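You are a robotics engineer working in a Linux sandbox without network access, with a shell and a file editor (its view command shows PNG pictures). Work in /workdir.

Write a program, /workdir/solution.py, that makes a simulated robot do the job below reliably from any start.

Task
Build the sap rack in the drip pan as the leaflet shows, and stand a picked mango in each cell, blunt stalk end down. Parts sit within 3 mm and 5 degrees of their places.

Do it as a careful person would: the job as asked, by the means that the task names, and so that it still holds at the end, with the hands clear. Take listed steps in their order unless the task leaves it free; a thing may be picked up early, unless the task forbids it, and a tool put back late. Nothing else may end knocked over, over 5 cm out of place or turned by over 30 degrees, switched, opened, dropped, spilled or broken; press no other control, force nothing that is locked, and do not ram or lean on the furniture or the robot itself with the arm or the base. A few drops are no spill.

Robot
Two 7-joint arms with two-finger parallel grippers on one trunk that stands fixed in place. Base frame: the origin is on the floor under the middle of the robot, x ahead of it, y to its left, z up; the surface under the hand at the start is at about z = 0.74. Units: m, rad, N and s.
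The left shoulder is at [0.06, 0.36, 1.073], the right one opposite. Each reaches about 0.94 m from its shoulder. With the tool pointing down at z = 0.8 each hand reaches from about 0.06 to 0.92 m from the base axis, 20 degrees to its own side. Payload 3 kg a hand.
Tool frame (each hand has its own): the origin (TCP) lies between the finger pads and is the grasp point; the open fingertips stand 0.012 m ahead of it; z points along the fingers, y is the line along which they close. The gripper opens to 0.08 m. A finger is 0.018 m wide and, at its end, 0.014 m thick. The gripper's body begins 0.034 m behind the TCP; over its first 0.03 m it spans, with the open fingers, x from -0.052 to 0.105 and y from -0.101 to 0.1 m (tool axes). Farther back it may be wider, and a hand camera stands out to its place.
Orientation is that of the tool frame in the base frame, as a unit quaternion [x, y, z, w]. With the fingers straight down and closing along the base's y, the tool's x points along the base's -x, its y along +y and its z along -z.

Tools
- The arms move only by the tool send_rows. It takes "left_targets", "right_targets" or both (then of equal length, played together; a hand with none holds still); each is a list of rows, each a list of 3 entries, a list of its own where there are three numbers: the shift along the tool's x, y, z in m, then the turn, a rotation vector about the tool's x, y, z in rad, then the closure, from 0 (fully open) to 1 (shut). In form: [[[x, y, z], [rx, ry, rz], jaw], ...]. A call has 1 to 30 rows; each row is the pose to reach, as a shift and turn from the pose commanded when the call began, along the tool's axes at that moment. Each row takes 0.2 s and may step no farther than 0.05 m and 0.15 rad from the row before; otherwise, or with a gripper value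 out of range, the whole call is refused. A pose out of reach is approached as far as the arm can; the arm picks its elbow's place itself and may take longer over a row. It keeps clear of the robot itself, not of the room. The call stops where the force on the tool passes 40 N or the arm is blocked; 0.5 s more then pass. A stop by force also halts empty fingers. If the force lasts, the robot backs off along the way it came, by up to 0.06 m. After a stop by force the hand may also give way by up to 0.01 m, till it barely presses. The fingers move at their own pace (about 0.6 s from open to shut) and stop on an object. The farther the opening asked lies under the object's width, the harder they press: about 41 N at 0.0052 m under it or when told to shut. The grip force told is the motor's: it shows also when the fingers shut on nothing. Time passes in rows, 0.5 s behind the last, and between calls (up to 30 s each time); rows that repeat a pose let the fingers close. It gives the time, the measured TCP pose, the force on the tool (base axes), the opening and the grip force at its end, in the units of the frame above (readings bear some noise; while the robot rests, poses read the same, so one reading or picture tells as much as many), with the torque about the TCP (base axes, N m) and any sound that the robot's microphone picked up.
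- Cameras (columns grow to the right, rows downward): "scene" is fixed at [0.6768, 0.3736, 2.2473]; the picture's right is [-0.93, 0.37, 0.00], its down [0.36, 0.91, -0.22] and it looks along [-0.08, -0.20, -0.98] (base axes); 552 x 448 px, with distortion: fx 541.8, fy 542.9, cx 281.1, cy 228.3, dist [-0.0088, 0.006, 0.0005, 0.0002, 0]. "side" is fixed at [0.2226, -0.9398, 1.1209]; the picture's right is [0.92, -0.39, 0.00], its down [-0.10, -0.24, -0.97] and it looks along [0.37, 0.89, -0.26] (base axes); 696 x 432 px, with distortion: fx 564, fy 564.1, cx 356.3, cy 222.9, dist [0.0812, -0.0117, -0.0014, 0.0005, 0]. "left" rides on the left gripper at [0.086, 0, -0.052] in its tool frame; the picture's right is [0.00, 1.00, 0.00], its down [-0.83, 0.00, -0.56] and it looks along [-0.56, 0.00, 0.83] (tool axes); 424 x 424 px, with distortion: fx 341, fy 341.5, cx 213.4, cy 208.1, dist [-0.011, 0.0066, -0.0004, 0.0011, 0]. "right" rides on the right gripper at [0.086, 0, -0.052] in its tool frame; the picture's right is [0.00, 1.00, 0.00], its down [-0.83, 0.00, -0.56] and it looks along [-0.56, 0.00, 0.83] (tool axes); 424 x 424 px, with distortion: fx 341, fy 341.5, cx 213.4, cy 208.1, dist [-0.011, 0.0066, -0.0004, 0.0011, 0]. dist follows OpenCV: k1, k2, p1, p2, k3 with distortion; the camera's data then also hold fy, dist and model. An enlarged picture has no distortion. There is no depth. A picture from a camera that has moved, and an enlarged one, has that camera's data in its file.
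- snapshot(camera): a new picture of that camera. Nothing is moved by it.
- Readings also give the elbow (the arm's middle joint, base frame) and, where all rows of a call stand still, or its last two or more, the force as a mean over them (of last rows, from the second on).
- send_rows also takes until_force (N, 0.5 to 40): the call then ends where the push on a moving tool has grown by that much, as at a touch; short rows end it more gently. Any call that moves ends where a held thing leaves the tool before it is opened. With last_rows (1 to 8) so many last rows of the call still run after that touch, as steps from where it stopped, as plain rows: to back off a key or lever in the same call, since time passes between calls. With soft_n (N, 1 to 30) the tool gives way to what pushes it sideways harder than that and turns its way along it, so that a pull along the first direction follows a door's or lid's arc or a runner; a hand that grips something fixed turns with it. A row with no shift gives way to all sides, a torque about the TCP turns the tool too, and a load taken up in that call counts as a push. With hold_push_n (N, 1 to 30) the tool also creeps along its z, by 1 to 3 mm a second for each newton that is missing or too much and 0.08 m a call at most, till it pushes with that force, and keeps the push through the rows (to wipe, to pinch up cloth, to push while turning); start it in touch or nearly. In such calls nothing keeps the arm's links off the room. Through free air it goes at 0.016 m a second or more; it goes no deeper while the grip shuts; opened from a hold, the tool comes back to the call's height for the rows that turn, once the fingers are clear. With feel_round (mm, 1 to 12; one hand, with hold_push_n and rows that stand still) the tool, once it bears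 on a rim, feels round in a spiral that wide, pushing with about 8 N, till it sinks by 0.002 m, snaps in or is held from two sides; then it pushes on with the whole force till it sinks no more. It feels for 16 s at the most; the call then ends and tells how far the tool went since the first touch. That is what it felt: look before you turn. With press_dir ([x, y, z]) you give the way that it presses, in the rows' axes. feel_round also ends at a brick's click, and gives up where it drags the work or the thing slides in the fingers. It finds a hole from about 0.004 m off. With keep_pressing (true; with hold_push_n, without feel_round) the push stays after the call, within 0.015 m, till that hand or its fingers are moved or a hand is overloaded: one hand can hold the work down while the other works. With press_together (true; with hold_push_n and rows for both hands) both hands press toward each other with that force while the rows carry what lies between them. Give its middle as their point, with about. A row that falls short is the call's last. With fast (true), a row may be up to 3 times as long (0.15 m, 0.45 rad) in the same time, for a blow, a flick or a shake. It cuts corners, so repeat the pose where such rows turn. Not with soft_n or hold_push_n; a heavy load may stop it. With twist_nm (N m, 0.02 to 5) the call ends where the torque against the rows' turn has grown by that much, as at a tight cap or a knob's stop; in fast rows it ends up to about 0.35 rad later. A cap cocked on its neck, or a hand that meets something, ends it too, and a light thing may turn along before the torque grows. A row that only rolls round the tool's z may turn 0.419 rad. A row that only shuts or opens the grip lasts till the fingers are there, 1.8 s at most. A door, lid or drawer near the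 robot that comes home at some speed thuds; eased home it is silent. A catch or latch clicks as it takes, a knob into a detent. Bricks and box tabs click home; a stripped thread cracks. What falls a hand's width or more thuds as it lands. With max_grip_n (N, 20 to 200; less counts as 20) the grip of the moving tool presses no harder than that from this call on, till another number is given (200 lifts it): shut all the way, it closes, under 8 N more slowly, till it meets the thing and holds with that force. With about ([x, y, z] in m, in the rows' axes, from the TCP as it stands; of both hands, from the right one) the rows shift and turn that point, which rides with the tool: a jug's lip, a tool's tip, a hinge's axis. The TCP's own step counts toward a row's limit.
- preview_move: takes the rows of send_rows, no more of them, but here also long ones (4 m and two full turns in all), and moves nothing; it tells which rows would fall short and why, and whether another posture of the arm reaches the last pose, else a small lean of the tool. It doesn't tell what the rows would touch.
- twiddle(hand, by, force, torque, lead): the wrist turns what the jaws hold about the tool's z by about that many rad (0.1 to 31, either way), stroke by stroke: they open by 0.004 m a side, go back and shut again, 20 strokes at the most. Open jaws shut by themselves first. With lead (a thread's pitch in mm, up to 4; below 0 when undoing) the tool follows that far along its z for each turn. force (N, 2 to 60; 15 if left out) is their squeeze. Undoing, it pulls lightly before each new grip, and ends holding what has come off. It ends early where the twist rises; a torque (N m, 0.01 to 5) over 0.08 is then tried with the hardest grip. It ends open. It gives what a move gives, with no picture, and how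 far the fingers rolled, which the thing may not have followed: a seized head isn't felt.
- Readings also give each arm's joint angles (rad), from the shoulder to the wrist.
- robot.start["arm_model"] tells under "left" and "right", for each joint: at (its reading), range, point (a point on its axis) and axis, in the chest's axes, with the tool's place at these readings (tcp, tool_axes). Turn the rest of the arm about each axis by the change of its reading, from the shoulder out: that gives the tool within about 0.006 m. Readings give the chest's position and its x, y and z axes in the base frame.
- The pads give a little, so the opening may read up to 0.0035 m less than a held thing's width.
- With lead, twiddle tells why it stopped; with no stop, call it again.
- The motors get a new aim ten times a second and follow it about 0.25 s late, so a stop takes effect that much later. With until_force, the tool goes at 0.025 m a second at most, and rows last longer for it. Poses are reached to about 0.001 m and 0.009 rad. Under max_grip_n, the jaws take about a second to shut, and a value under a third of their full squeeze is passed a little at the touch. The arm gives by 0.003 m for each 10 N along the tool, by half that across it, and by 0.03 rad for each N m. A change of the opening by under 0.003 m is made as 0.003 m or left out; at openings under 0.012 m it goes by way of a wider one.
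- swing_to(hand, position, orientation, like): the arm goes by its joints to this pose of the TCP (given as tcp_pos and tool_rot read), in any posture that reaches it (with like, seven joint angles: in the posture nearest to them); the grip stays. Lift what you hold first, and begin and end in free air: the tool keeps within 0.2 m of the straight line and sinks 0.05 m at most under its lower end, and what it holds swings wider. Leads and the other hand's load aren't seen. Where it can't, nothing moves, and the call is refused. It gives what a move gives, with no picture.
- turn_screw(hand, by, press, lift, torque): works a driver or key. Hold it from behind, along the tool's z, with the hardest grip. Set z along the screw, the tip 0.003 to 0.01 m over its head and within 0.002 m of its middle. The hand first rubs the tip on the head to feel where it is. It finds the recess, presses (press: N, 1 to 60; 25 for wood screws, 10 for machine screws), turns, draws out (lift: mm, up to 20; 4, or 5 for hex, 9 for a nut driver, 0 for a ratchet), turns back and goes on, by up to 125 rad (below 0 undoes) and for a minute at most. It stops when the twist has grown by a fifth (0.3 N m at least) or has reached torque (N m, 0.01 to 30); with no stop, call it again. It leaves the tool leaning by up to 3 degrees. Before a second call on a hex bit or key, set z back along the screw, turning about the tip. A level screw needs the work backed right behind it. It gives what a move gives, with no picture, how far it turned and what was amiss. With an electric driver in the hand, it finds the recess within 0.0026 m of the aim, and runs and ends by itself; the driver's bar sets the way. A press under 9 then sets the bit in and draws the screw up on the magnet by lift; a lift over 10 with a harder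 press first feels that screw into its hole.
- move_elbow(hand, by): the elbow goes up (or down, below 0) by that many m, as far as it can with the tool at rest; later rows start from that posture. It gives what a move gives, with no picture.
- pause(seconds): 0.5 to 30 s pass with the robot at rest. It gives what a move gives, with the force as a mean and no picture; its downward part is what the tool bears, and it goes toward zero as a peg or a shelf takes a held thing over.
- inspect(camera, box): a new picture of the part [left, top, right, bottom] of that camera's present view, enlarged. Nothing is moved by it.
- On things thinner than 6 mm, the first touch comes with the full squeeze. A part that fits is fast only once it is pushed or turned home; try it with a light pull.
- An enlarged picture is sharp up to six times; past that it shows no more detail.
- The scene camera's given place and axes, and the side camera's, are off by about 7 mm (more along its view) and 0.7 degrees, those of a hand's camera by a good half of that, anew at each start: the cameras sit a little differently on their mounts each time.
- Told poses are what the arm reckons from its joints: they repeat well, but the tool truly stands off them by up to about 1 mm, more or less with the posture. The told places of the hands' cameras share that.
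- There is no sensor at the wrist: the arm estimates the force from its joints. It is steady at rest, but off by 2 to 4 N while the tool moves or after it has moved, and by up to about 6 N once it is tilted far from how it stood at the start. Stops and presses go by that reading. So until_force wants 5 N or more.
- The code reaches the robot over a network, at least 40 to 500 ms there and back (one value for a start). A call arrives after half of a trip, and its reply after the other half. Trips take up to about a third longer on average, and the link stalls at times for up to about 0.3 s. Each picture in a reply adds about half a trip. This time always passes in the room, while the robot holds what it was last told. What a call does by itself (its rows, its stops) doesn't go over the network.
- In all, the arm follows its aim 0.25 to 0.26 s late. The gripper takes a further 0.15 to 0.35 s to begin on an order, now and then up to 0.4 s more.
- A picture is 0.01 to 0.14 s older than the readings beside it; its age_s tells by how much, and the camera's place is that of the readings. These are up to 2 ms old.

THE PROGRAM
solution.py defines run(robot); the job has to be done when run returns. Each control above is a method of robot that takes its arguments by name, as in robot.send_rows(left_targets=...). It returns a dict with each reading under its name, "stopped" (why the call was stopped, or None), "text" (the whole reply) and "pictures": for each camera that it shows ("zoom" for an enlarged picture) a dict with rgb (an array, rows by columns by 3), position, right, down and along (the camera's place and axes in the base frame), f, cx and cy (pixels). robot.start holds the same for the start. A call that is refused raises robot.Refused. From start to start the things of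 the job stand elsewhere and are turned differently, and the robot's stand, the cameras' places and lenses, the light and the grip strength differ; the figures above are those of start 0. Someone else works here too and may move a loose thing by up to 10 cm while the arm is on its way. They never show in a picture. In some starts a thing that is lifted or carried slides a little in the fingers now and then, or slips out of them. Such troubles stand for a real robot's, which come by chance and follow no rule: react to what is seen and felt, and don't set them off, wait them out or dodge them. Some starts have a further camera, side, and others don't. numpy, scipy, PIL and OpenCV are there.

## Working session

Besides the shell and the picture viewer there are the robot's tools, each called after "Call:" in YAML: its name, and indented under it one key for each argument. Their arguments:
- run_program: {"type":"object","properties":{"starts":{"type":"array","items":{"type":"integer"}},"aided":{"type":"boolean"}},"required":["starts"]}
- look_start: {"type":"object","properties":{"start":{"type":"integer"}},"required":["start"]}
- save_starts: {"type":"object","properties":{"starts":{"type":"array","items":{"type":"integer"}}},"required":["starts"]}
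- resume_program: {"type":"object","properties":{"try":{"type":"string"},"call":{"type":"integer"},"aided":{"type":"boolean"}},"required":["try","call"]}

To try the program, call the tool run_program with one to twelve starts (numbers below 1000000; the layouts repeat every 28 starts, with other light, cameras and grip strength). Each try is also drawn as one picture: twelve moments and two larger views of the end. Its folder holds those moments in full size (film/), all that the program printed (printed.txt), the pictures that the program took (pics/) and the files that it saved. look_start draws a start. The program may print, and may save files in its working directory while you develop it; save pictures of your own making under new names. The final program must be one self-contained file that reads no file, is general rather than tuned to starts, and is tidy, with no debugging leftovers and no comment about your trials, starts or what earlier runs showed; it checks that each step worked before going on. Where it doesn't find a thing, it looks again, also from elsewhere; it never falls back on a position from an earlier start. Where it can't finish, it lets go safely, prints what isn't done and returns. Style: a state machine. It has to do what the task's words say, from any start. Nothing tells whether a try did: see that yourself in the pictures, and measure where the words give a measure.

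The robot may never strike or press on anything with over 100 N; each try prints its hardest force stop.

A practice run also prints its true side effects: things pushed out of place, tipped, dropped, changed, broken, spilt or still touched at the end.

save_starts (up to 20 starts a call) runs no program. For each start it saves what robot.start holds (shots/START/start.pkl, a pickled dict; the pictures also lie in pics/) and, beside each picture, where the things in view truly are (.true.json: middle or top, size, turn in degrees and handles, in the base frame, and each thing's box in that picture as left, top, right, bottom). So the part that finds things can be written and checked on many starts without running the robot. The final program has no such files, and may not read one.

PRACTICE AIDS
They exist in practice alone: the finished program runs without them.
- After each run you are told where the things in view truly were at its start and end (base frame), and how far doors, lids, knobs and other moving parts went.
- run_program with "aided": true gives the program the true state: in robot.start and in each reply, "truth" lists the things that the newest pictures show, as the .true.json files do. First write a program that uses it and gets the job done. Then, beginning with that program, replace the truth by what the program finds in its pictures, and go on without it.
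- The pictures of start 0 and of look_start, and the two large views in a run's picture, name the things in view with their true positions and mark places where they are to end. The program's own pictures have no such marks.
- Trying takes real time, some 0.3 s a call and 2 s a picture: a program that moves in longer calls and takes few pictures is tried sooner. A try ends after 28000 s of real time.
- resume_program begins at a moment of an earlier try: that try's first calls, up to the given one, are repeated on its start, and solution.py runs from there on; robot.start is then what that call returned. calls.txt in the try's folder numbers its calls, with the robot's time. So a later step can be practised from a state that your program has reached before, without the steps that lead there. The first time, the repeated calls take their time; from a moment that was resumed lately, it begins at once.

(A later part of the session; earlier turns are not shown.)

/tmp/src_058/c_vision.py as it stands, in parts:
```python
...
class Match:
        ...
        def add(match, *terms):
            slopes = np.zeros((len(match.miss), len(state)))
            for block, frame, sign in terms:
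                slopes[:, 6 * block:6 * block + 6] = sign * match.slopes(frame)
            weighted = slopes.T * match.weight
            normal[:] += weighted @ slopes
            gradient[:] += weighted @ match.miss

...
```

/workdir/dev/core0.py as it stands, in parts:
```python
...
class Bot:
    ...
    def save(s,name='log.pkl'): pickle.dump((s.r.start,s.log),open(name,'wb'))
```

Call:
run_program:
  starts: [200,201,202,203,204,205,206,207,208,209,210,211]

```text
start 200: the program ran to its end; ended at 820 s after 570 calls; force stops 0; side effects: none; picture: runs/058_start200/film.png
truly, at the start (base frame, m): drip pan middle [0.422, -0.014, 0.753], turned 146.0 degrees; end plate middle [0.459, -0.385, 0.795], turned -28.0 degrees; end plate middle [0.439, -0.422, 0.795], turned -28.0 degrees; cell divider middle [0.519, -0.275, 0.766], turned -28.0 degrees; cell divider middle [0.499, -0.312, 0.766], turned -28.0 degrees; cell divider middle [0.479, -0.348, 0.766], turned -28.0 degrees; bearer rod middle [0.444, 0.32, 0.761], turned -62.0 degrees; side rail middle [0.518, 0.36, 0.766], turned -62.0 degrees; bearer rod middle [0.481, 0.34, 0.761], turned -62.0 degrees; side rail middle [0.555, 0.38, 0.766], turned -62.0 degrees; picked mango middle [0.712, -0.219, 0.763], turned -8.0 degrees; picked mango middle [0.683, -0.317, 0.763], turned -15.0 degrees; picked mango middle [0.667, -0.435, 0.763], turned 11.0 degrees; picked mango middle [0.7, -0.098, 0.763], turned -81.0 degrees; rail rest middle [0.5, 0.35, 0.751], turned -62.0 degrees; plate stand middle [0.479, -0.348, 0.75], turned -118.0 degrees
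truly, at the end (base frame, m): drip pan middle [0.422, -0.014, 0.753], turned 146.0 degrees; end plate middle [0.536, -0.092, 0.792], turned 56.0 degrees; end plate middle [0.307, 0.063, 0.792], turned 56.0 degrees; cell divider middle [0.421, -0.015, 0.822], turned 56.0 degrees; cell divider middle [0.478, -0.053, 0.821], turned 56.0 degrees; cell divider middle [0.364, 0.024, 0.822], turned 56.0 degrees; bearer rod middle [0.432, 0.0, 0.784], turned -34.0 degrees; side rail middle [0.402, -0.043, 0.821], turned -34.0 degrees; bearer rod middle [0.412, -0.029, 0.784], turned -34.0 degrees; side rail middle [0.44, 0.014, 0.821], turned -34.0 degrees; picked mango middle [0.513, -0.07, 0.84], turned -137.0 degrees; picked mango middle [0.338, 0.047, 0.839], turned -48.0 degrees; picked mango middle [0.445, -0.029, 0.839], turned -22.0 degrees; picked mango middle [0.387, 0.008, 0.838], turned -16.0 degrees
The rack is built and the mangoes stand in it.

start 201: the program ran to its end; ended at 942 s after 597 calls; force stops 0; side effects: none; picture: runs/058_start201/film.png
truly, at the start (base frame, m): drip pan middle [0.454, 0.05, 0.753], turned -174.0 degrees; end plate middle [0.443, -0.221, 0.795], turned 34.0 degrees; end plate middle [0.466, -0.256, 0.795], turned 34.0 degrees; cell divider middle [0.373, -0.116, 0.766], turned 34.0 degrees; cell divider middle [0.396, -0.151, 0.766], turned 34.0 degrees; cell divider middle [0.42, -0.186, 0.766], turned 34.0 degrees; bearer rod middle [0.495, 0.362, 0.761], turned -78.0 degrees; side rail middle [0.577, 0.378, 0.766], turned -78.0 degrees; bearer rod middle [0.536, 0.37, 0.761], turned -78.0 degrees; side rail middle [0.619, 0.387, 0.766], turned -78.0 degrees; picked mango middle [0.605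, -0.111, 0.763], turned -13.0 degrees; picked mango middle [0.701, -0.221, 0.763], turned 8.0 degrees; picked mango middle [0.622, -0.321, 0.763], turned 5.0 degrees; picked mango middle [0.725, 0.044, 0.763], turned -64.0 degrees; rail rest middle [0.557, 0.374, 0.751], turned -78.0 degrees; plate stand middle [0.42, -0.186, 0.75], turned -56.0 degrees
truly, at the end (base frame, m): drip pan middle [0.454, 0.05, 0.753], turned -174.0 degrees; end plate middle [0.591, 0.064, 0.792], turned 96.0 degrees; end plate middle [0.317, 0.034, 0.792], turned 96.0 degrees; cell divider middle [0.522, 0.056, 0.821], turned 97.0 degrees; cell divider middle [0.453, 0.049, 0.821], turned 96.0 degrees; cell divider middle [0.385, 0.041, 0.822], turned 96.0 degrees; bearer rod middle [0.455, 0.032, 0.784], turned -174.0 degrees; side rail middle [0.45, 0.083, 0.821], turned 6.0 degrees; bearer rod middle [0.452, 0.067, 0.784], turned -174.0 degrees; side rail middle [0.457, 0.015, 0.821], turned -174.0 degrees; picked mango middle [0.413, 0.048, 0.839], turned 9.0 degrees; picked mango middle [0.356, 0.038, 0.838], turned 177.0 degrees; picked mango middle [0.487, 0.056, 0.84], turned 9.0 degrees; picked mango middle [0.555, 0.062, 0.838], turned -35.0 degrees
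The rack is built and the mangoes stand in it.

start 202: the program ran to its end; ended at 901 s after 589 calls; force stops 0; side effects: none; picture: runs/058_start202/film.png
truly, at the start (base frame, m): drip pan middle [0.63, 0.054, 0.753], turned 157.0 degrees; end plate middle [0.663, -0.258, 0.795], turned 1.0 degrees; end plate middle [0.664, -0.3, 0.795], turned 1.0 degrees; cell divider middle [0.659, -0.132, 0.766], turned 1.0 degrees; cell divider middle [0.66, -0.174, 0.766], turned 1.0 degrees; cell divider middle [0.662, -0.216, 0.766], turned 1.0 degrees; bearer rod middle [0.724, 0.407, 0.761], turned -72.0 degrees; side rail middle [0.804, 0.433, 0.766], turned -72.0 degrees; bearer rod middle [0.764, 0.42, 0.761], turned -72.0 degrees; side rail middle [0.844, 0.447, 0.766], turned -72.0 degrees; picked mango middle [0.808, -0.169, 0.763], turned -8.0 degrees; picked mango middle [0.853, -0.261, 0.763], turned 4.0 degrees; picked mango middle [0.811, -0.378, 0.763], turned -24.0 degrees; picked mango middle [0.885, 0.062, 0.763], turned -94.0 degrees; plate stand middle [0.662, -0.216, 0.75], turned -89.0 degrees
truly, at the end (base frame, m): drip pan middle [0.63, 0.054, 0.753], turned 157.0 degrees; end plate middle [0.503, 0.108, 0.792], turned 67.0 degrees; end plate middle [0.757, -0.001, 0.792], turned 67.0 degrees; cell divider middle [0.567, 0.081, 0.822], turned 67.0 degrees; cell divider middle [0.694, 0.026, 0.822], turned 67.0 degrees; cell divider middle [0.63, 0.054, 0.822], turned 67.0 degrees; bearer rod middle [0.623, 0.037, 0.784], turned -23.0 degrees; side rail middle [0.644, 0.085, 0.821], turned -23.0 degrees; bearer rod middle [0.638, 0.069, 0.784], turned -23.0 degrees; side rail middle [0.617, 0.022, 0.822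], turned -23.0 degrees; picked mango middle [0.599, 0.065, 0.838], turned 119.0 degrees; picked mango middle [0.532, 0.09, 0.841], turned 66.0 degrees; picked mango middle [0.667, 0.036, 0.839], turned 168.0 degrees; picked mango middle [0.722, 0.015, 0.838], turned -49.0 degrees
The rack is built and the mangoes stand in it.

start 203: the program ran to its end; ended at 993 s after 596 calls; force stops 0; side effects: none; picture: runs/058_start203/film.png
truly, at the start (base frame, m): drip pan middle [0.468, 0.022, 0.753], turned -153.0 degrees; end plate middle [0.468, -0.321, 0.795], turned -28.0 degrees; end plate middle [0.449, -0.358, 0.795], turned -28.0 degrees; cell divider middle [0.528, -0.211, 0.766], turned -28.0 degrees; cell divider middle [0.508, -0.248, 0.766], turned -28.0 degrees; cell divider middle [0.488, -0.284, 0.766], turned -28.0 degrees; bearer rod middle [0.445, 0.321, 0.761], turned -82.0 degrees; side rail middle [0.529, 0.333, 0.766], turned -82.0 degrees; bearer rod middle [0.487, 0.327, 0.761], turned -82.0 degrees; side rail middle [0.571, 0.339, 0.766], turned -82.0 degrees; picked mango middle [0.73, -0.141, 0.763], turned 20.0 degrees; picked mango middle [0.783, -0.28, 0.763], turned -4.0 degrees; picked mango middle [0.721, -0.377, 0.763], turned -13.0 degrees; picked mango middle [0.717, 0.092, 0.763], turned -72.0 degrees; plate stand middle [0.488, -0.284, 0.75], turned -118.0 degrees; rail rest middle [0.508, 0.33, 0.751], turned -82.0 degrees
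truly, at the end (base frame, m): drip pan middle [0.468, 0.022, 0.753], turned -153.0 degrees; end plate middle [0.345, -0.039, 0.792], turned 117.0 degrees; end plate middle [0.592, 0.084, 0.792], turned 117.0 degrees; cell divider middle [0.407, -0.009, 0.822], turned -63.0 degrees; cell divider middle [0.468, 0.022, 0.822], turned -64.0 degrees; cell divider middle [0.531, 0.053, 0.822], turned 116.0 degrees; bearer rod middle [0.475, 0.006, 0.784], turned -154.0 degrees; side rail middle [0.484, -0.009, 0.821], turned -153.0 degrees; bearer rod middle [0.46, 0.037, 0.784], turned -154.0 degrees; side rail middle [0.453, 0.053, 0.822], turned -154.0 degrees; picked mango middle [0.438, 0.017, 0.837], turned -91.0 degrees; picked mango middle [0.38, -0.023, 0.838], turned -180.0 degrees; picked mango middle [0.505, 0.038, 0.838], turned -151.0 degrees; picked mango middle [0.555, 0.066, 0.838], turned 45.0 degrees
The rack is built and the mangoes stand in it.

start 204: the program ran to its end; ended at 1076 s after 614 calls; force stops 0; side effects: none; picture: runs/058_start204/film.png
truly, at the start (base frame, m): drip pan middle [0.66, 0.108, 0.753], turned -82.0 degrees; end plate middle [0.542, -0.276, 0.795], turned -32.0 degrees; end plate middle [0.52, -0.311, 0.795], turned -32.0 degrees; cell divider middle [0.609, -0.169, 0.766], turned -32.0 degrees; cell divider middle [0.587, -0.205, 0.766], turned -32.0 degrees; cell divider middle [0.565, -0.24, 0.766], turned -32.0 degrees; bearer rod middle [0.629, 0.499, 0.761], turned -108.0 degrees; side rail middle [0.709, 0.473, 0.766], turned -108.0 degrees; bearer rod middle [0.669, 0.486, 0.761], turned -108.0 degrees; side rail middle [0.749, 0.46, 0.766], turned -108.0 degrees; picked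 mango middle [0.795, -0.14, 0.763], turned 6.0 degrees; picked mango middle [0.766, -0.218, 0.763], turned 0.0 degrees; picked mango middle [0.854, -0.327, 0.763], turned -32.0 degrees; picked mango middle [0.83, 0.033, 0.763], turned -109.0 degrees; plate stand middle [0.565, -0.24, 0.75], turned -122.0 degrees; rail rest middle [0.689, 0.479, 0.751], turned -108.0 degrees
truly, at the end (base frame, m): drip pan middle [0.66, 0.108, 0.753], turned -82.0 degrees; end plate middle [0.642, 0.245, 0.792], turned 8.0 degrees; end plate middle [0.68, -0.028, 0.792], turned 8.0 degrees; cell divider middle [0.651, 0.176, 0.822], turned 8.0 degrees; cell divider middle [0.66, 0.108, 0.822], turned -172.0 degrees; cell divider middle [0.67, 0.04, 0.822], turned -172.0 degrees; bearer rod middle [0.678, 0.111, 0.784], turned -82.0 degrees; side rail middle [0.695, 0.113, 0.822], turned -82.0 degrees; bearer rod middle [0.643, 0.107, 0.784], turned -82.0 degrees; side rail middle [0.626, 0.104, 0.821], turned -82.0 degrees; picked mango middle [0.68, 0.004, 0.841], turned 163.0 degrees; picked mango middle [0.647, 0.206, 0.838], turned 100.0 degrees; picked mango middle [0.667, 0.074, 0.839], turned 0.0 degrees; picked mango middle [0.658, 0.143, 0.84], turned -35.0 degrees
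The rack is built and the mangoes stand in it.

start 205: the program ran to its end; ended at 828 s after 579 calls; force stops 0; side effects: none; picture: runs/058_start205/film.png
truly, at the start (base frame, m): drip pan middle [0.521, 0.115, 0.753], turned 129.0 degrees; end plate middle [0.576, -0.269, 0.795], turned -1.0 degrees; end plate middle [0.575, -0.311, 0.795], turned -1.0 degrees; cell divider middle [0.578, -0.143, 0.766], turned -1.0 degrees; cell divider middle [0.578, -0.185, 0.766], turned -1.0 degrees; cell divider middle [0.577, -0.227, 0.766], turned -1.0 degrees; bearer rod middle [0.728, 0.347, 0.761], turned -85.0 degrees; side rail middle [0.812, 0.355, 0.766], turned -85.0 degrees; bearer rod middle [0.769, 0.351, 0.761], turned -85.0 degrees; side rail middle [0.854, 0.359, 0.766], turned -85.0 degrees; picked mango middle [0.852, -0.102, 0.763], turned -3.0 degrees; picked mango middle [0.819, -0.206, 0.763], turned -8.0 degrees; picked mango middle [0.829, -0.333, 0.763], turned 17.0 degrees; picked mango middle [0.859, 0.09, 0.763], turned -68.0 degrees; plate stand middle [0.577, -0.227, 0.75], turned -91.0 degrees; rail rest middle [0.791, 0.353, 0.751], turned -85.0 degrees
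truly, at the end (base frame, m): drip pan middle [0.521, 0.115, 0.753], turned 129.0 degrees; end plate middle [0.434, 0.223, 0.792], turned 39.0 degrees; end plate middle [0.607, 0.008, 0.792], turned 39.0 degrees; cell divider middle [0.521, 0.116, 0.822], turned 39.0 degrees; cell divider middle [0.564, 0.062, 0.822], turned 39.0 degrees; cell divider middle [0.478, 0.17, 0.822], turned 39.0 degrees; bearer rod middle [0.507, 0.104, 0.784], turned -51.0 degrees; side rail middle [0.548, 0.137, 0.822], turned -51.0 degrees; bearer rod middle [0.534, 0.127, 0.784], turned -51.0 degrees; side rail middle [0.494, 0.094, 0.821], turned -51.0 degrees; picked mango middle [0.589, 0.038, 0.841], turned -126.0 degrees; picked mango middle [0.542, 0.093, 0.839], turned -40.0 degrees; picked mango middle [0.496, 0.149, 0.839], turned -39.0 degrees; picked mango middle [0.457, 0.199, 0.84], turned -20.0 degrees
The rack is built and the mangoes stand in it.

start 206: the program ran to its end; ended at 1214 s after 667 calls; force stops 0; side effects: none; picture: runs/058_start206/film.png
truly, at the start (base frame, m): drip pan middle [0.51, 0.015, 0.753], turned -38.0 degrees; end plate middle [0.543, -0.372, 0.795], turned 12.0 degrees; end plate middle [0.552, -0.413, 0.795], turned 12.0 degrees; cell divider middle [0.517, -0.248, 0.766], turned 12.0 degrees; cell divider middle [0.525, -0.289, 0.766], turned 12.0 degrees; cell divider middle [0.534, -0.33, 0.766], turned 12.0 degrees; bearer rod middle [0.624, 0.33, 0.761], turned -72.0 degrees; side rail middle [0.704, 0.356, 0.766], turned -72.0 degrees; bearer rod middle [0.663, 0.343, 0.761], turned -72.0 degrees; side rail middle [0.744, 0.369, 0.766], turned -72.0 degrees; picked mango middle [0.714,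 -0.228, 0.763], turned 16.0 degrees; picked mango middle [0.717, -0.325, 0.763], turned 1.0 degrees; picked mango middle [0.699, -0.465, 0.763], turned 23.0 degrees; picked mango middle [0.758, -0.02, 0.763], turned -52.0 degrees; plate stand middle [0.534, -0.33, 0.75], turned -78.0 degrees; rail rest middle [0.684, 0.349, 0.751], turned -72.0 degrees
truly, at the end (base frame, m): drip pan middle [0.51, 0.015, 0.753], turned -38.0 degrees; end plate middle [0.619, -0.07, 0.792], turned 52.0 degrees; end plate middle [0.402, 0.1, 0.792], turned 52.0 degrees; cell divider middle [0.511, 0.015, 0.822], turned 52.0 degrees; cell divider middle [0.565, -0.028, 0.822], turned 52.0 degrees; cell divider middle [0.456, 0.058, 0.822], turned 52.0 degrees; bearer rod middle [0.521, 0.029, 0.784], turned -38.0 degrees; side rail middle [0.532, 0.042, 0.822], turned -38.0 degrees; bearer rod middle [0.499, 0.001, 0.784], turned -38.0 degrees; side rail middle [0.489, -0.012, 0.821], turned -38.0 degrees; picked mango middle [0.598, -0.047, 0.841], turned -147.0 degrees; picked mango middle [0.479, 0.042, 0.839], turned -28.0 degrees; picked mango middle [0.429, 0.082, 0.839], turned -32.0 degrees; picked mango middle [0.533, -0.001, 0.839], turned -23.0 degrees
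grasp: a thing has slipped out of the fingers
The rack is built and the mangoes stand in it.

start 207: the program ran to its end; ended at 833 s after 572 calls; force stops 0; side effects: none; picture: runs/058_start207/film.png
truly, at the start (base frame, m): drip pan middle [0.467, 0.12, 0.753], turned 162.0 degrees; end plate middle [0.479, -0.209, 0.795], turned 4.0 degrees; end plate middle [0.482, -0.251, 0.795], turned 4.0 degrees; cell divider middle [0.471, -0.083, 0.766], turned 4.0 degrees; cell divider middle [0.473, -0.125, 0.766], turned 4.0 degrees; cell divider middle [0.476, -0.167, 0.766], turned 4.0 degrees; bearer rod middle [0.542, 0.478, 0.761], turned -112.0 degrees; side rail middle [0.621, 0.446, 0.766], turned -112.0 degrees; bearer rod middle [0.581, 0.462, 0.761], turned -112.0 degrees; side rail middle [0.659, 0.43, 0.766], turned -112.0 degrees; picked mango middle [0.643, -0.076, 0.763], turned 3.0 degrees; picked mango middle [0.713, -0.182, 0.763], turned 26.0 degrees; picked mango middle [0.584, -0.357, 0.763], turned -13.0 degrees; picked mango middle [0.732, 0.159, 0.763], turned -108.0 degrees; plate stand middle [0.476, -0.167, 0.75], turned -86.0 degrees; leaflet middle [0.92, 0.025, 0.873], turned -83.0 degrees
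truly, at the end (base frame, m): drip pan middle [0.467, 0.12, 0.753], turned 162.0 degrees; end plate middle [0.336, 0.163, 0.792], turned -108.0 degrees; end plate middle [0.598, 0.078, 0.792], turned 72.0 degrees; cell divider middle [0.533, 0.099, 0.821], turned 72.0 degrees; cell divider middle [0.402, 0.142, 0.822], turned 72.0 degrees; cell divider middle [0.468, 0.121, 0.821], turned 72.0 degrees; bearer rod middle [0.473, 0.137, 0.784], turned -18.0 degrees; side rail middle [0.478, 0.154, 0.821], turned -18.0 degrees; bearer rod middle [0.461, 0.104, 0.784], turned -18.0 degrees; side rail middle [0.457, 0.088, 0.821], turned -18.0 degrees; picked mango middle [0.501, 0.112, 0.84], turned 16.0 degrees; picked mango middle [0.433, 0.134, 0.839], turned 3.0 degrees; picked mango middle [0.567, 0.094, 0.841], turned -60.0 degrees; picked mango middle [0.377, 0.159, 0.837], turned -127.0 degrees
The rack is built and the mangoes stand in it.

start 208: the program ran to its end; ended at 1072 s after 598 calls; force stops 0; side effects: none; picture: runs/058_start208/film.png
truly, at the start (base frame, m): drip pan middle [0.593, 0.043, 0.753], turned -97.0 degrees; end plate middle [0.548, -0.332, 0.795], turned 31.0 degrees; end plate middle [0.569, -0.369, 0.795], turned 31.0 degrees; cell divider middle [0.484, -0.224, 0.766], turned 31.0 degrees; cell divider middle [0.505, -0.26, 0.766], turned 31.0 degrees; cell divider middle [0.526, -0.296, 0.766], turned 31.0 degrees; bearer rod middle [0.508, 0.451, 0.761], turned -100.0 degrees; side rail middle [0.591, 0.436, 0.766], turned -100.0 degrees; bearer rod middle [0.549, 0.444, 0.761], turned -100.0 degrees; side rail middle [0.632, 0.429, 0.766], turned -100.0 degrees; picked mango middle [0.774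, -0.174, 0.763], turned -6.0 degrees; picked mango middle [0.79, -0.283, 0.763], turned 2.0 degrees; picked mango middle [0.706, -0.41, 0.763], turned -8.0 degrees; picked mango middle [0.754, -0.047, 0.763], turned -67.0 degrees; rail rest middle [0.57, 0.44, 0.751], turned -100.0 degrees; plate stand middle [0.526, -0.296, 0.75], turned -59.0 degrees
truly, at the end (base frame, m): drip pan middle [0.593, 0.043, 0.753], turned -97.0 degrees; end plate middle [0.612, 0.18, 0.792], turned 173.0 degrees; end plate middle [0.576, -0.093, 0.792], turned -7.0 degrees; cell divider middle [0.602, 0.112, 0.822], turned 172.0 degrees; cell divider middle [0.593, 0.043, 0.822], turned 173.0 degrees; cell divider middle [0.584, -0.025, 0.822], turned -7.0 degrees; bearer rod middle [0.611, 0.041, 0.784], turned -97.0 degrees; side rail middle [0.559, 0.048, 0.821], turned -97.0 degrees; bearer rod middle [0.576, 0.046, 0.784], turned -97.0 degrees; side rail middle [0.628, 0.039, 0.822], turned -97.0 degrees; picked mango middle [0.585, -0.062, 0.841], turned 158.0 degrees; picked mango middle [0.605, 0.074, 0.84], turned 143.0 degrees; picked mango middle [0.593, 0.011, 0.84], turned -92.0 degrees; picked mango middle [0.605, 0.147, 0.841], turned 173.0 degrees
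The rack is built and the mangoes stand in it.

start 209: the program ran to its end; ended at 884 s after 610 calls; force stops 0; side effects: none; picture: runs/058_start209/film.png
truly, at the start (base frame, m): drip pan middle [0.493, 0.007, 0.753], turned 164.0 degrees; end plate middle [0.439, -0.285, 0.795], turned 24.0 degrees; end plate middle [0.457, -0.323, 0.795], turned 24.0 degrees; cell divider middle [0.388, -0.17, 0.766], turned 24.0 degrees; cell divider middle [0.405, -0.208, 0.766], turned 24.0 degrees; cell divider middle [0.422, -0.246, 0.766], turned 24.0 degrees; bearer rod middle [0.556, 0.293, 0.761], turned -94.0 degrees; side rail middle [0.641, 0.288, 0.766], turned -94.0 degrees; bearer rod middle [0.598, 0.291, 0.761], turned -94.0 degrees; side rail middle [0.683, 0.285, 0.766], turned -94.0 degrees; picked mango middle [0.611, -0.188, 0.763], turned -13.0 degrees; picked mango middle [0.608, -0.316, 0.763], turned 4.0 degrees; picked mango middle [0.7, -0.423, 0.763], turned 26.0 degrees; picked mango middle [0.733, -0.041, 0.763], turned -94.0 degrees; plate stand middle [0.422, -0.246, 0.75], turned -66.0 degrees; rail rest middle [0.62, 0.289, 0.751], turned -94.0 degrees
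truly, at the end (base frame, m): drip pan middle [0.493, 0.007, 0.753], turned 164.0 degrees; end plate middle [0.36, 0.045, 0.792], turned 74.0 degrees; end plate middle [0.626, -0.031, 0.792], turned 74.0 degrees; cell divider middle [0.56, -0.012, 0.821], turned 74.0 degrees; cell divider middle [0.494, 0.007, 0.822], turned 74.0 degrees; cell divider middle [0.427, 0.026, 0.822], turned 74.0 degrees; bearer rod middle [0.488, -0.01, 0.784], turned -16.0 degrees; side rail middle [0.503, 0.04, 0.821], turned -16.0 degrees; bearer rod middle [0.498, 0.024, 0.784], turned -16.0 degrees; side rail middle [0.484, -0.026, 0.821], turned -16.0 degrees; picked mango middle [0.398, 0.042, 0.839], turned -133.0 degrees; picked mango middle [0.454, 0.02, 0.839], turned -5.0 degrees; picked mango middle [0.521, 0.001, 0.839], turned -6.0 degrees; picked mango middle [0.597, -0.018, 0.841], turned -128.0 degrees
The rack is built and the mangoes stand in it.

start 210: the program ran to its end; ended at 849 s after 595 calls; force stops 0; side effects: none; picture: runs/058_start210/film.png
truly, at the start (base frame, m): drip pan middle [0.405, 0.096, 0.753], turned -140.0 degrees; end plate middle [0.505, -0.257, 0.795], turned 2.0 degrees; end plate middle [0.506, -0.299, 0.795], turned 2.0 degrees; cell divider middle [0.501, -0.132, 0.766], turned 2.0 degrees; cell divider middle [0.502, -0.174, 0.766], turned 2.0 degrees; cell divider middle [0.503, -0.216, 0.766], turned 2.0 degrees; bearer rod middle [0.455, 0.462, 0.761], turned -99.0 degrees; side rail middle [0.538, 0.449, 0.766], turned -99.0 degrees; bearer rod middle [0.496, 0.456, 0.761], turned -99.0 degrees; side rail middle [0.58, 0.442, 0.766], turned -99.0 degrees; picked mango middle [0.767, -0.119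, 0.763], turned 5.0 degrees; picked mango middle [0.753, -0.211, 0.763], turned 5.0 degrees; picked mango middle [0.784, -0.3, 0.763], turned -2.0 degrees; picked mango middle [0.735, 0.138, 0.763], turned -120.0 degrees; plate stand middle [0.503, -0.216, 0.75], turned -88.0 degrees; rail rest middle [0.518, 0.452, 0.751], turned -99.0 degrees
truly, at the end (base frame, m): drip pan middle [0.405, 0.096, 0.753], turned -140.0 degrees; end plate middle [0.3, 0.007, 0.792], turned 130.0 degrees; end plate middle [0.51, 0.187, 0.792], turned 130.0 degrees; cell divider middle [0.353, 0.052, 0.821], turned 130.0 degrees; cell divider middle [0.457, 0.142, 0.822], turned 130.0 degrees; cell divider middle [0.405, 0.097, 0.822], turned 130.0 degrees; bearer rod middle [0.415, 0.083, 0.784], turned -139.0 degrees; side rail middle [0.427, 0.071, 0.821], turned -139.0 degrees; bearer rod middle [0.393, 0.11, 0.784], turned -139.0 degrees; side rail middle [0.382, 0.124, 0.821], turned -139.0 degrees; picked mango middle [0.382, 0.079, 0.837], turned -112.0 degrees; picked mango middle [0.482, 0.174, 0.837], turned -83.0 degrees; picked mango middle [0.435, 0.123, 0.838], turned -144.0 degrees; picked mango middle [0.33, 0.031, 0.838], turned -168.0 degrees
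The rack is built and the mangoes stand in it.

start 211: the program ran to its end; ended at 1054 s after 632 calls; force stops 0; side effects: none; picture: runs/058_start211/film.png
truly, at the start (base frame, m): drip pan middle [0.57, 0.044, 0.753], turned 156.0 degrees; end plate middle [0.617, -0.297, 0.795], turned 25.0 degrees; end plate middle [0.635, -0.335, 0.795], turned 25.0 degrees; cell divider middle [0.564, -0.183, 0.766], turned 25.0 degrees; cell divider middle [0.582, -0.221, 0.766], turned 25.0 degrees; cell divider middle [0.6, -0.259, 0.766], turned 25.0 degrees; bearer rod middle [0.705, 0.336, 0.761], turned -75.0 degrees; side rail middle [0.787, 0.359, 0.766], turned -75.0 degrees; bearer rod middle [0.746, 0.347, 0.761], turned -75.0 degrees; side rail middle [0.827, 0.37, 0.766], turned -75.0 degrees; picked mango middle [0.8, -0.192, 0.763], turned -29.0 degrees; picked mango middle [0.82, -0.305, 0.763], turned 0.0 degrees; picked mango middle [0.883, -0.413, 0.763], turned 25.0 degrees; picked mango middle [0.831, 0.019, 0.763], turned -80.0 degrees; plate stand middle [0.6, -0.259, 0.75], turned -65.0 degrees
truly, at the end (base frame, m): drip pan middle [0.57, 0.044, 0.753], turned 156.0 degrees; end plate middle [0.444, 0.1, 0.792], turned 66.0 degrees; end plate middle [0.696, -0.012, 0.792], turned 66.0 degrees; cell divider middle [0.57, 0.044, 0.821], turned 66.0 degrees; cell divider middle [0.633, 0.017, 0.821], turned 66.0 degrees; cell divider middle [0.507, 0.073, 0.821], turned 66.0 degrees; bearer rod middle [0.578, 0.06, 0.784], turned -24.0 degrees; side rail middle [0.584, 0.076, 0.821], turned -24.0 degrees; bearer rod middle [0.565, 0.028, 0.784], turned -24.0 degrees; side rail middle [0.556, 0.013, 0.821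], turned -24.0 degrees; picked mango middle [0.469, 0.083, 0.841], turned 27.0 degrees; picked mango middle [0.668, 0.008, 0.841], turned -51.0 degrees; picked mango middle [0.541, 0.061, 0.839], turned -6.0 degrees; picked mango middle [0.603, 0.033, 0.839], turned -44.0 degrees
The rack is built and the mangoes stand in it.
```

```bash
cd /workdir; ls runs/058_start200 runs/058_start200/film; ls dev | tr '\n' ' '; cat dev/lean.py | head -40; (time python3 dev/lean.py 058) 2>&1 | tail -20
```

```text
runs/058_start200:
calls.txt
film
film.png
pics
printed.txt
solution.py

runs/058_start200/film:
00_0s.png
01_25s.png
02_91s.png
03_118s.png
04_149s.png
05_189s.png
06_264s.png
07_332s.png
08_412s.png
09_509s.png
10_706s.png
11_820s.png
b1.py b2.py b3.py b4.py b5.py bundle_cam.pkl bundle_tcp.pkl core0.py data.py debug.py ed.py feas.py fing0.pkl fing1.pkl geo0.py gs.py kin0.py lay.py lean.py lib.py libd.py m.png m1.py m10.py m11.py m12.py m13.py m14.py m15.py m16.py m17.py m18.py m19.py m2.png m2.py m20.py m21.py m3.py m4.py m5.py m6.py m7.py m8.py m9.py m_cam.png m_tcp.png mango.pkl mg.py mont.py mounts.pkl mov.py o1.txt o2.txt p1.py p2.py p3.py rep.py res.py rp.py s1.py s2.py s3.py s4.py s5.py s6.py s7.py sab.py sab2.py t1.py t10.py t11.py t12.py t13.py t14.py t15.py t16.py t2.py t3.py t4.py t5.py t6.py t7.py t8.py t9.py u1.py u2.py u3.py u4.py u5.py vis0.py x0.py x1.py x2.py x3.py x4.py x9.py xh.py # offline: lean of the mangoes in the last two hand pictures of a run:  python3 dev/lean.py 049_start167 ...
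import sys; sys.path.insert(0,'/workdir/dev')
from lib import *
import json,glob
from types import SimpleNamespace as NS
from PIL import Image
from rep import overlay
np.set_printoptions(precision=1,suppress=True,linewidth=200)
for run in sys.argv[1:]:
    allf=sorted(glob.glob(f'runs/{run}/pics/*_zoom.png'),key=lambda f:int(f.split('/')[-1].split('_')[0]))
    def make(files,opening):
        arm=NS(mount=Arm.MOUNT,cast=np.zeros(2),opening=opening,other=NS(pose=shift(0,0,5),opening=0.08),MOUNT=Arm.MOUNT)
        pics=[]
        for f in files:
            p=json.load(open(f[:-3]+'json')); p['rgb']=np.array(Image.open(f).convert('RGB')); pics.append(p)
        arm.cast=colour_cast(pics); views=[]
        for p in pics:
            cam=pose(Rotation.from_matrix(np.array([p['right'],p['down'],p['along']]).T).as_matrix(),np.array(p['position']))
            arm.pose=cam@inverse(Arm.MOUNT); views.append(View(p,arm))
        return arm,views
    first=make(allf[:4],0.05)[1]+make(allf[4:8],0.05)[1]
    arm,views=make(allf[-2:],0.08)
    find_mount(views); mount=arm.mount
    pan=Body(PAN,np.eye(4)); pan.riders=[Body(k,f,pan) for k in FLAT_PARTS for f in k.seats]
    res=[]
    for x,y,yaw in TableMap(first).find(*FOOTPRINTS[PAN],2,np.arange(0,180,3)*DEG,apart=0.02):
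        pan.frame=level(x,y,TABLE,yaw); arm.mount=mount
        search(pan,nearby(pan,24*MM,6*DEG,3*MM),views,[])
        fit({pan:ON_TABLE},views,[],ROUGH,calibrate=True)
        res.append((fit({pan:ON_TABLE},views,[],ROUGH,calibrate=True)[pan],pan.frame,arm.mount))
    s,pan.frame,arm.mount=max(res,key=lambda r:r[0])
    scene=[pan]+pan.riders; ms=[]
    for f in MANGO.seats:
        m=Body(MANGO,f,pan); ms.append(m)
    scene+=ms; out=[]
    for i,m in enumerate(ms):
        rs=[]
        for a in range(0,360,45):
            m.frame=spun(MANGO.seats[i],a*DEG)
            rs.append((trace(m,ANYHOW,leaning(m),views,scene),m.frame))
Traceback (most recent call last):
  File "/workdir/dev/lean.py", line 21, in <module>
    first=make(allf[:4],0.05)[1]+make(allf[4:8],0.05)[1]
          ~~~~^^^^^^^^^^^^^^^
  File "/workdir/dev/lean.py", line 16, in make
    arm.cast=colour_cast(pics); views=[]
             ~~~~~~~~~~~^^^^^^
  File "/workdir/dev/lib.py", line 424, in colour_cast
    values = np.concatenate([chroma(cv2.blur(p["rgb"].astype(np.float32), (3, 3))).reshape(-1, 2)
ValueError: need at least one array to concatenate

real	0m0.796s
user	0m0.786s
sys	0m0.087s
```

```bash
cd /workdir; python3 dev/lean.py $(cd runs; ls -d 058_start20[0-5]) > /tmp/l1.txt 2>&1 & python3 dev/lean.py $(cd runs; ls -d 058_start20[6-9] 058_start21*) > /tmp/l2.txt 2>&1; wait; cut -c1-220 /tmp/l1.txt /tmp/l2.txt
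cat > dev/chk.py <<'EOF'
# parts against their places, from the true end places as the run's reply gives them (mm, degrees)
import sys, numpy as np
for line in sys.stdin:
    if not line.strip(): continue
    name, pan, *parts = [p.split() for p in line.split('|')]
    px, py, yaw = map(float, pan); c, s = np.cos(np.radians(yaw)), np.sin(np.radians(yaw))
    P = np.array([list(map(float, p)) for p in parts]); loc = (P[:, :2] - (px, py)) @ np.array([[c, -s], [s, c]])
    seats = [(x, 0, 792, 90) for x in (-138, 138)] + [(x, 0, 821.5, 90) for x in (-69, 0, 69)] + [(0, y, 784, 0) for y in (-17, 17)] + [(0, y, 821.5, 0) for y in (-34.5, 34.5)]
    used, worst, ang = set(), 0, 0
    for l, p in zip(loc, P):
        d = [np.linalg.norm(np.r_[l, p[2]] - q[:3]) + 1000 * (abs((p[3] - yaw - q[3] + 90) % 180 - 90) > 20) for q in seats]; i = int(np.argmin(d)); used.add(i)
        worst = max(worst, d[i]); ang = max(ang, abs((p[3] - yaw - seats[i][3] + 90) % 180 - 90))
    print(name[0], 'seats filled', len(used), f'worst {worst:.1f} mm {ang:.0f} deg')
EOF
python3 dev/chk.py <<'EOF'
200|422 -14 146|536 -92 792 56|307 63 792 56|421 -15 822 56|478 -53 821 56|364 24 822 56|432 0 784 -34|402 -43 821 -34|412 -29 784 -34|440 14 821 -34
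201|454 50 -174|591 64 792 96|317 34 792 96|522 56 821 97|453 49 821 96|385 41 822 96|455 32 784 -174|450 83 821 6|452 67 784 -174|457 15 821 -174
202|630 54 157|503 108 792 67|757 -1 792 67|567 81 822 67|694 26 822 67|630 54 822 67|623 37 784 -23|644 85 821 -23|638 69 784 -23|617 22 822 -23
203|468 22 -153|345 -39 792 117|592 84 792 117|407 -9 822 -63|468 22 822 -64|531 53 822 116|475 6 784 -154|484 -9 821 -153|460 37 784 -154|453 53 822 -154
204|660 108 -82|642 245 792 8|680 -28 792 8|651 176 822 8|660 108 822 -172|670 40 822 -172|678 111 784 -82|695 113 822 -82|643 107 784 -82|626 104 821 -82
205|521 115 129|434 223 792 39|607 8 792 39|521 116 822 39|564 62 822 39|478 170 822 39|507 104 784 -51|548 137 822 -51|534 127 784 -51|494 94 821 -51
206|510 15 -38|619 -70 792 52|402 100 792 52|511 15 822 52|565 -28 822 52|456 58 822 52|521 29 784 -38|532 42 822 -38|499 1 784 -38|489 -12 821 -38
207|467 120 162|336 163 792 -108|598 78 792 72|533 99 821 72|402 142 822 72|468 121 821 72|473 137 784 -18|478 154 821 -18|461 104 784 -18|457 88 821 -18
208|593 43 -97|612 180 792 173|576 -93 792 -7|602 112 822 172|593 43 822 173|584 -25 822 -7|611 41 784 -97|559 48 821 -97|576 46 784 -97|628 39 822 -97
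209|493 7 164|360 45 792 74|626 -31 792 74|560 -12 821 74|494 7 822 74|427 26 822 74|488 -10 784 -16|503 40 821 -16|498 24 784 -16|484 -26 821 -16
210|405 96 -140|300 7 792 130|510 187 792 130|353 52 821 130|457 142 822 130|405 97 822 130|415 83 784 -139|427 71 821 -139|393 110 784 -139|382 124 821 -139
211|570 44 156|444 100 792 66|696 -12 792 66|570 44 821 66|633 17 821 66|507 73 821 66|578 60 784 -24|584 76 821 -24|565 28 784 -24|556 13 821 -24
EOF
python3 -c "
from PIL import Image; print(Image.open('runs/058_start200/film.png').size, Image.open('runs/058_start200/film/11_820s.png').size)"
```

```text
058_start200 pan 0.60 2deg(0.77) 10deg(0.59) 13deg(0.77) 8deg(0.88)
058_start201 pan 0.61 7deg(0.79) 8deg(0.78) 2deg(0.60) 5deg(0.69)
058_start202 pan 0.62 4deg(0.82) 8deg(0.83) 2deg(0.63) 5deg(0.66)
058_start203 pan 0.62 4deg(0.79) 13deg(0.81) 8deg(0.72) 10deg(0.65)
058_start204 pan 0.57 5deg(0.82) 3deg(0.77) 4deg(0.58) 5deg(0.66)
058_start205 pan 0.38 12deg(0.52) 9deg(0.52) 9deg(0.43) 5deg(0.48)
058_start206 pan 0.64 5deg(0.91) 4deg(0.80) 10deg(0.60) 4deg(0.64)
058_start207 pan 0.64 9deg(0.88) 3deg(0.76) 4deg(0.64) 12deg(0.74)
058_start208 pan 0.61 5deg(0.84) 3deg(0.78) 8deg(0.72) 2deg(0.77)
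058_start209 pan 0.65 4deg(0.92) 8deg(0.77) 7deg(0.59) 8deg(0.73)
058_start210 pan 0.64 4deg(0.82) 7deg(0.80) 4deg(0.74) 17deg(0.56)
058_start211 pan 0.60 13deg(0.79) 4deg(0.72) 2deg(0.55) 8deg(0.63)
200 seats filled 9 worst 1.5 mm 0 deg
201 seats filled 9 worst 1.9 mm 1 deg
202 seats filled 9 worst 1.5 mm 0 deg
203 seats filled 9 worst 1.7 mm 1 deg
204 seats filled 9 worst 1.4 mm 0 deg
205 seats filled 9 worst 1.5 mm 0 deg
206 seats filled 9 worst 1.1 mm 0 deg
207 seats filled 9 worst 1.5 mm 0 deg
208 seats filled 9 worst 2.2 mm 1 deg
209 seats filled 9 worst 1.1 mm 0 deg
210 seats filled 9 worst 2.4 mm 1 deg
211 seats filled 9 worst 2.0 mm 0 deg
(1280, 1000) (640, 400)
```

```bash
cd /workdir; python3 - <<'EOF'
from PIL import Image, ImageDraw
import glob
ims=[]
for d in sorted(glob.glob('runs/058_start*')):
    f=sorted(glob.glob(d+'/pics/*_zoom.png'),key=lambda f:int(f.split('/')[-1].split('_')[0]))[-1]
    im=Image.open(f).convert('RGB').resize((360,360)); ImageDraw.Draw(im).text((4,4),d[-3:],fill=(255,0,0)); ims.append(im)
M=Image.new('RGB',(360*4,360*3))
for i,im in enumerate(ims): M.paste(im,(360*(i%4),360*(i//4)))
M.save('/tmp/m058.png')
EOF
```

```text
(no output)
```

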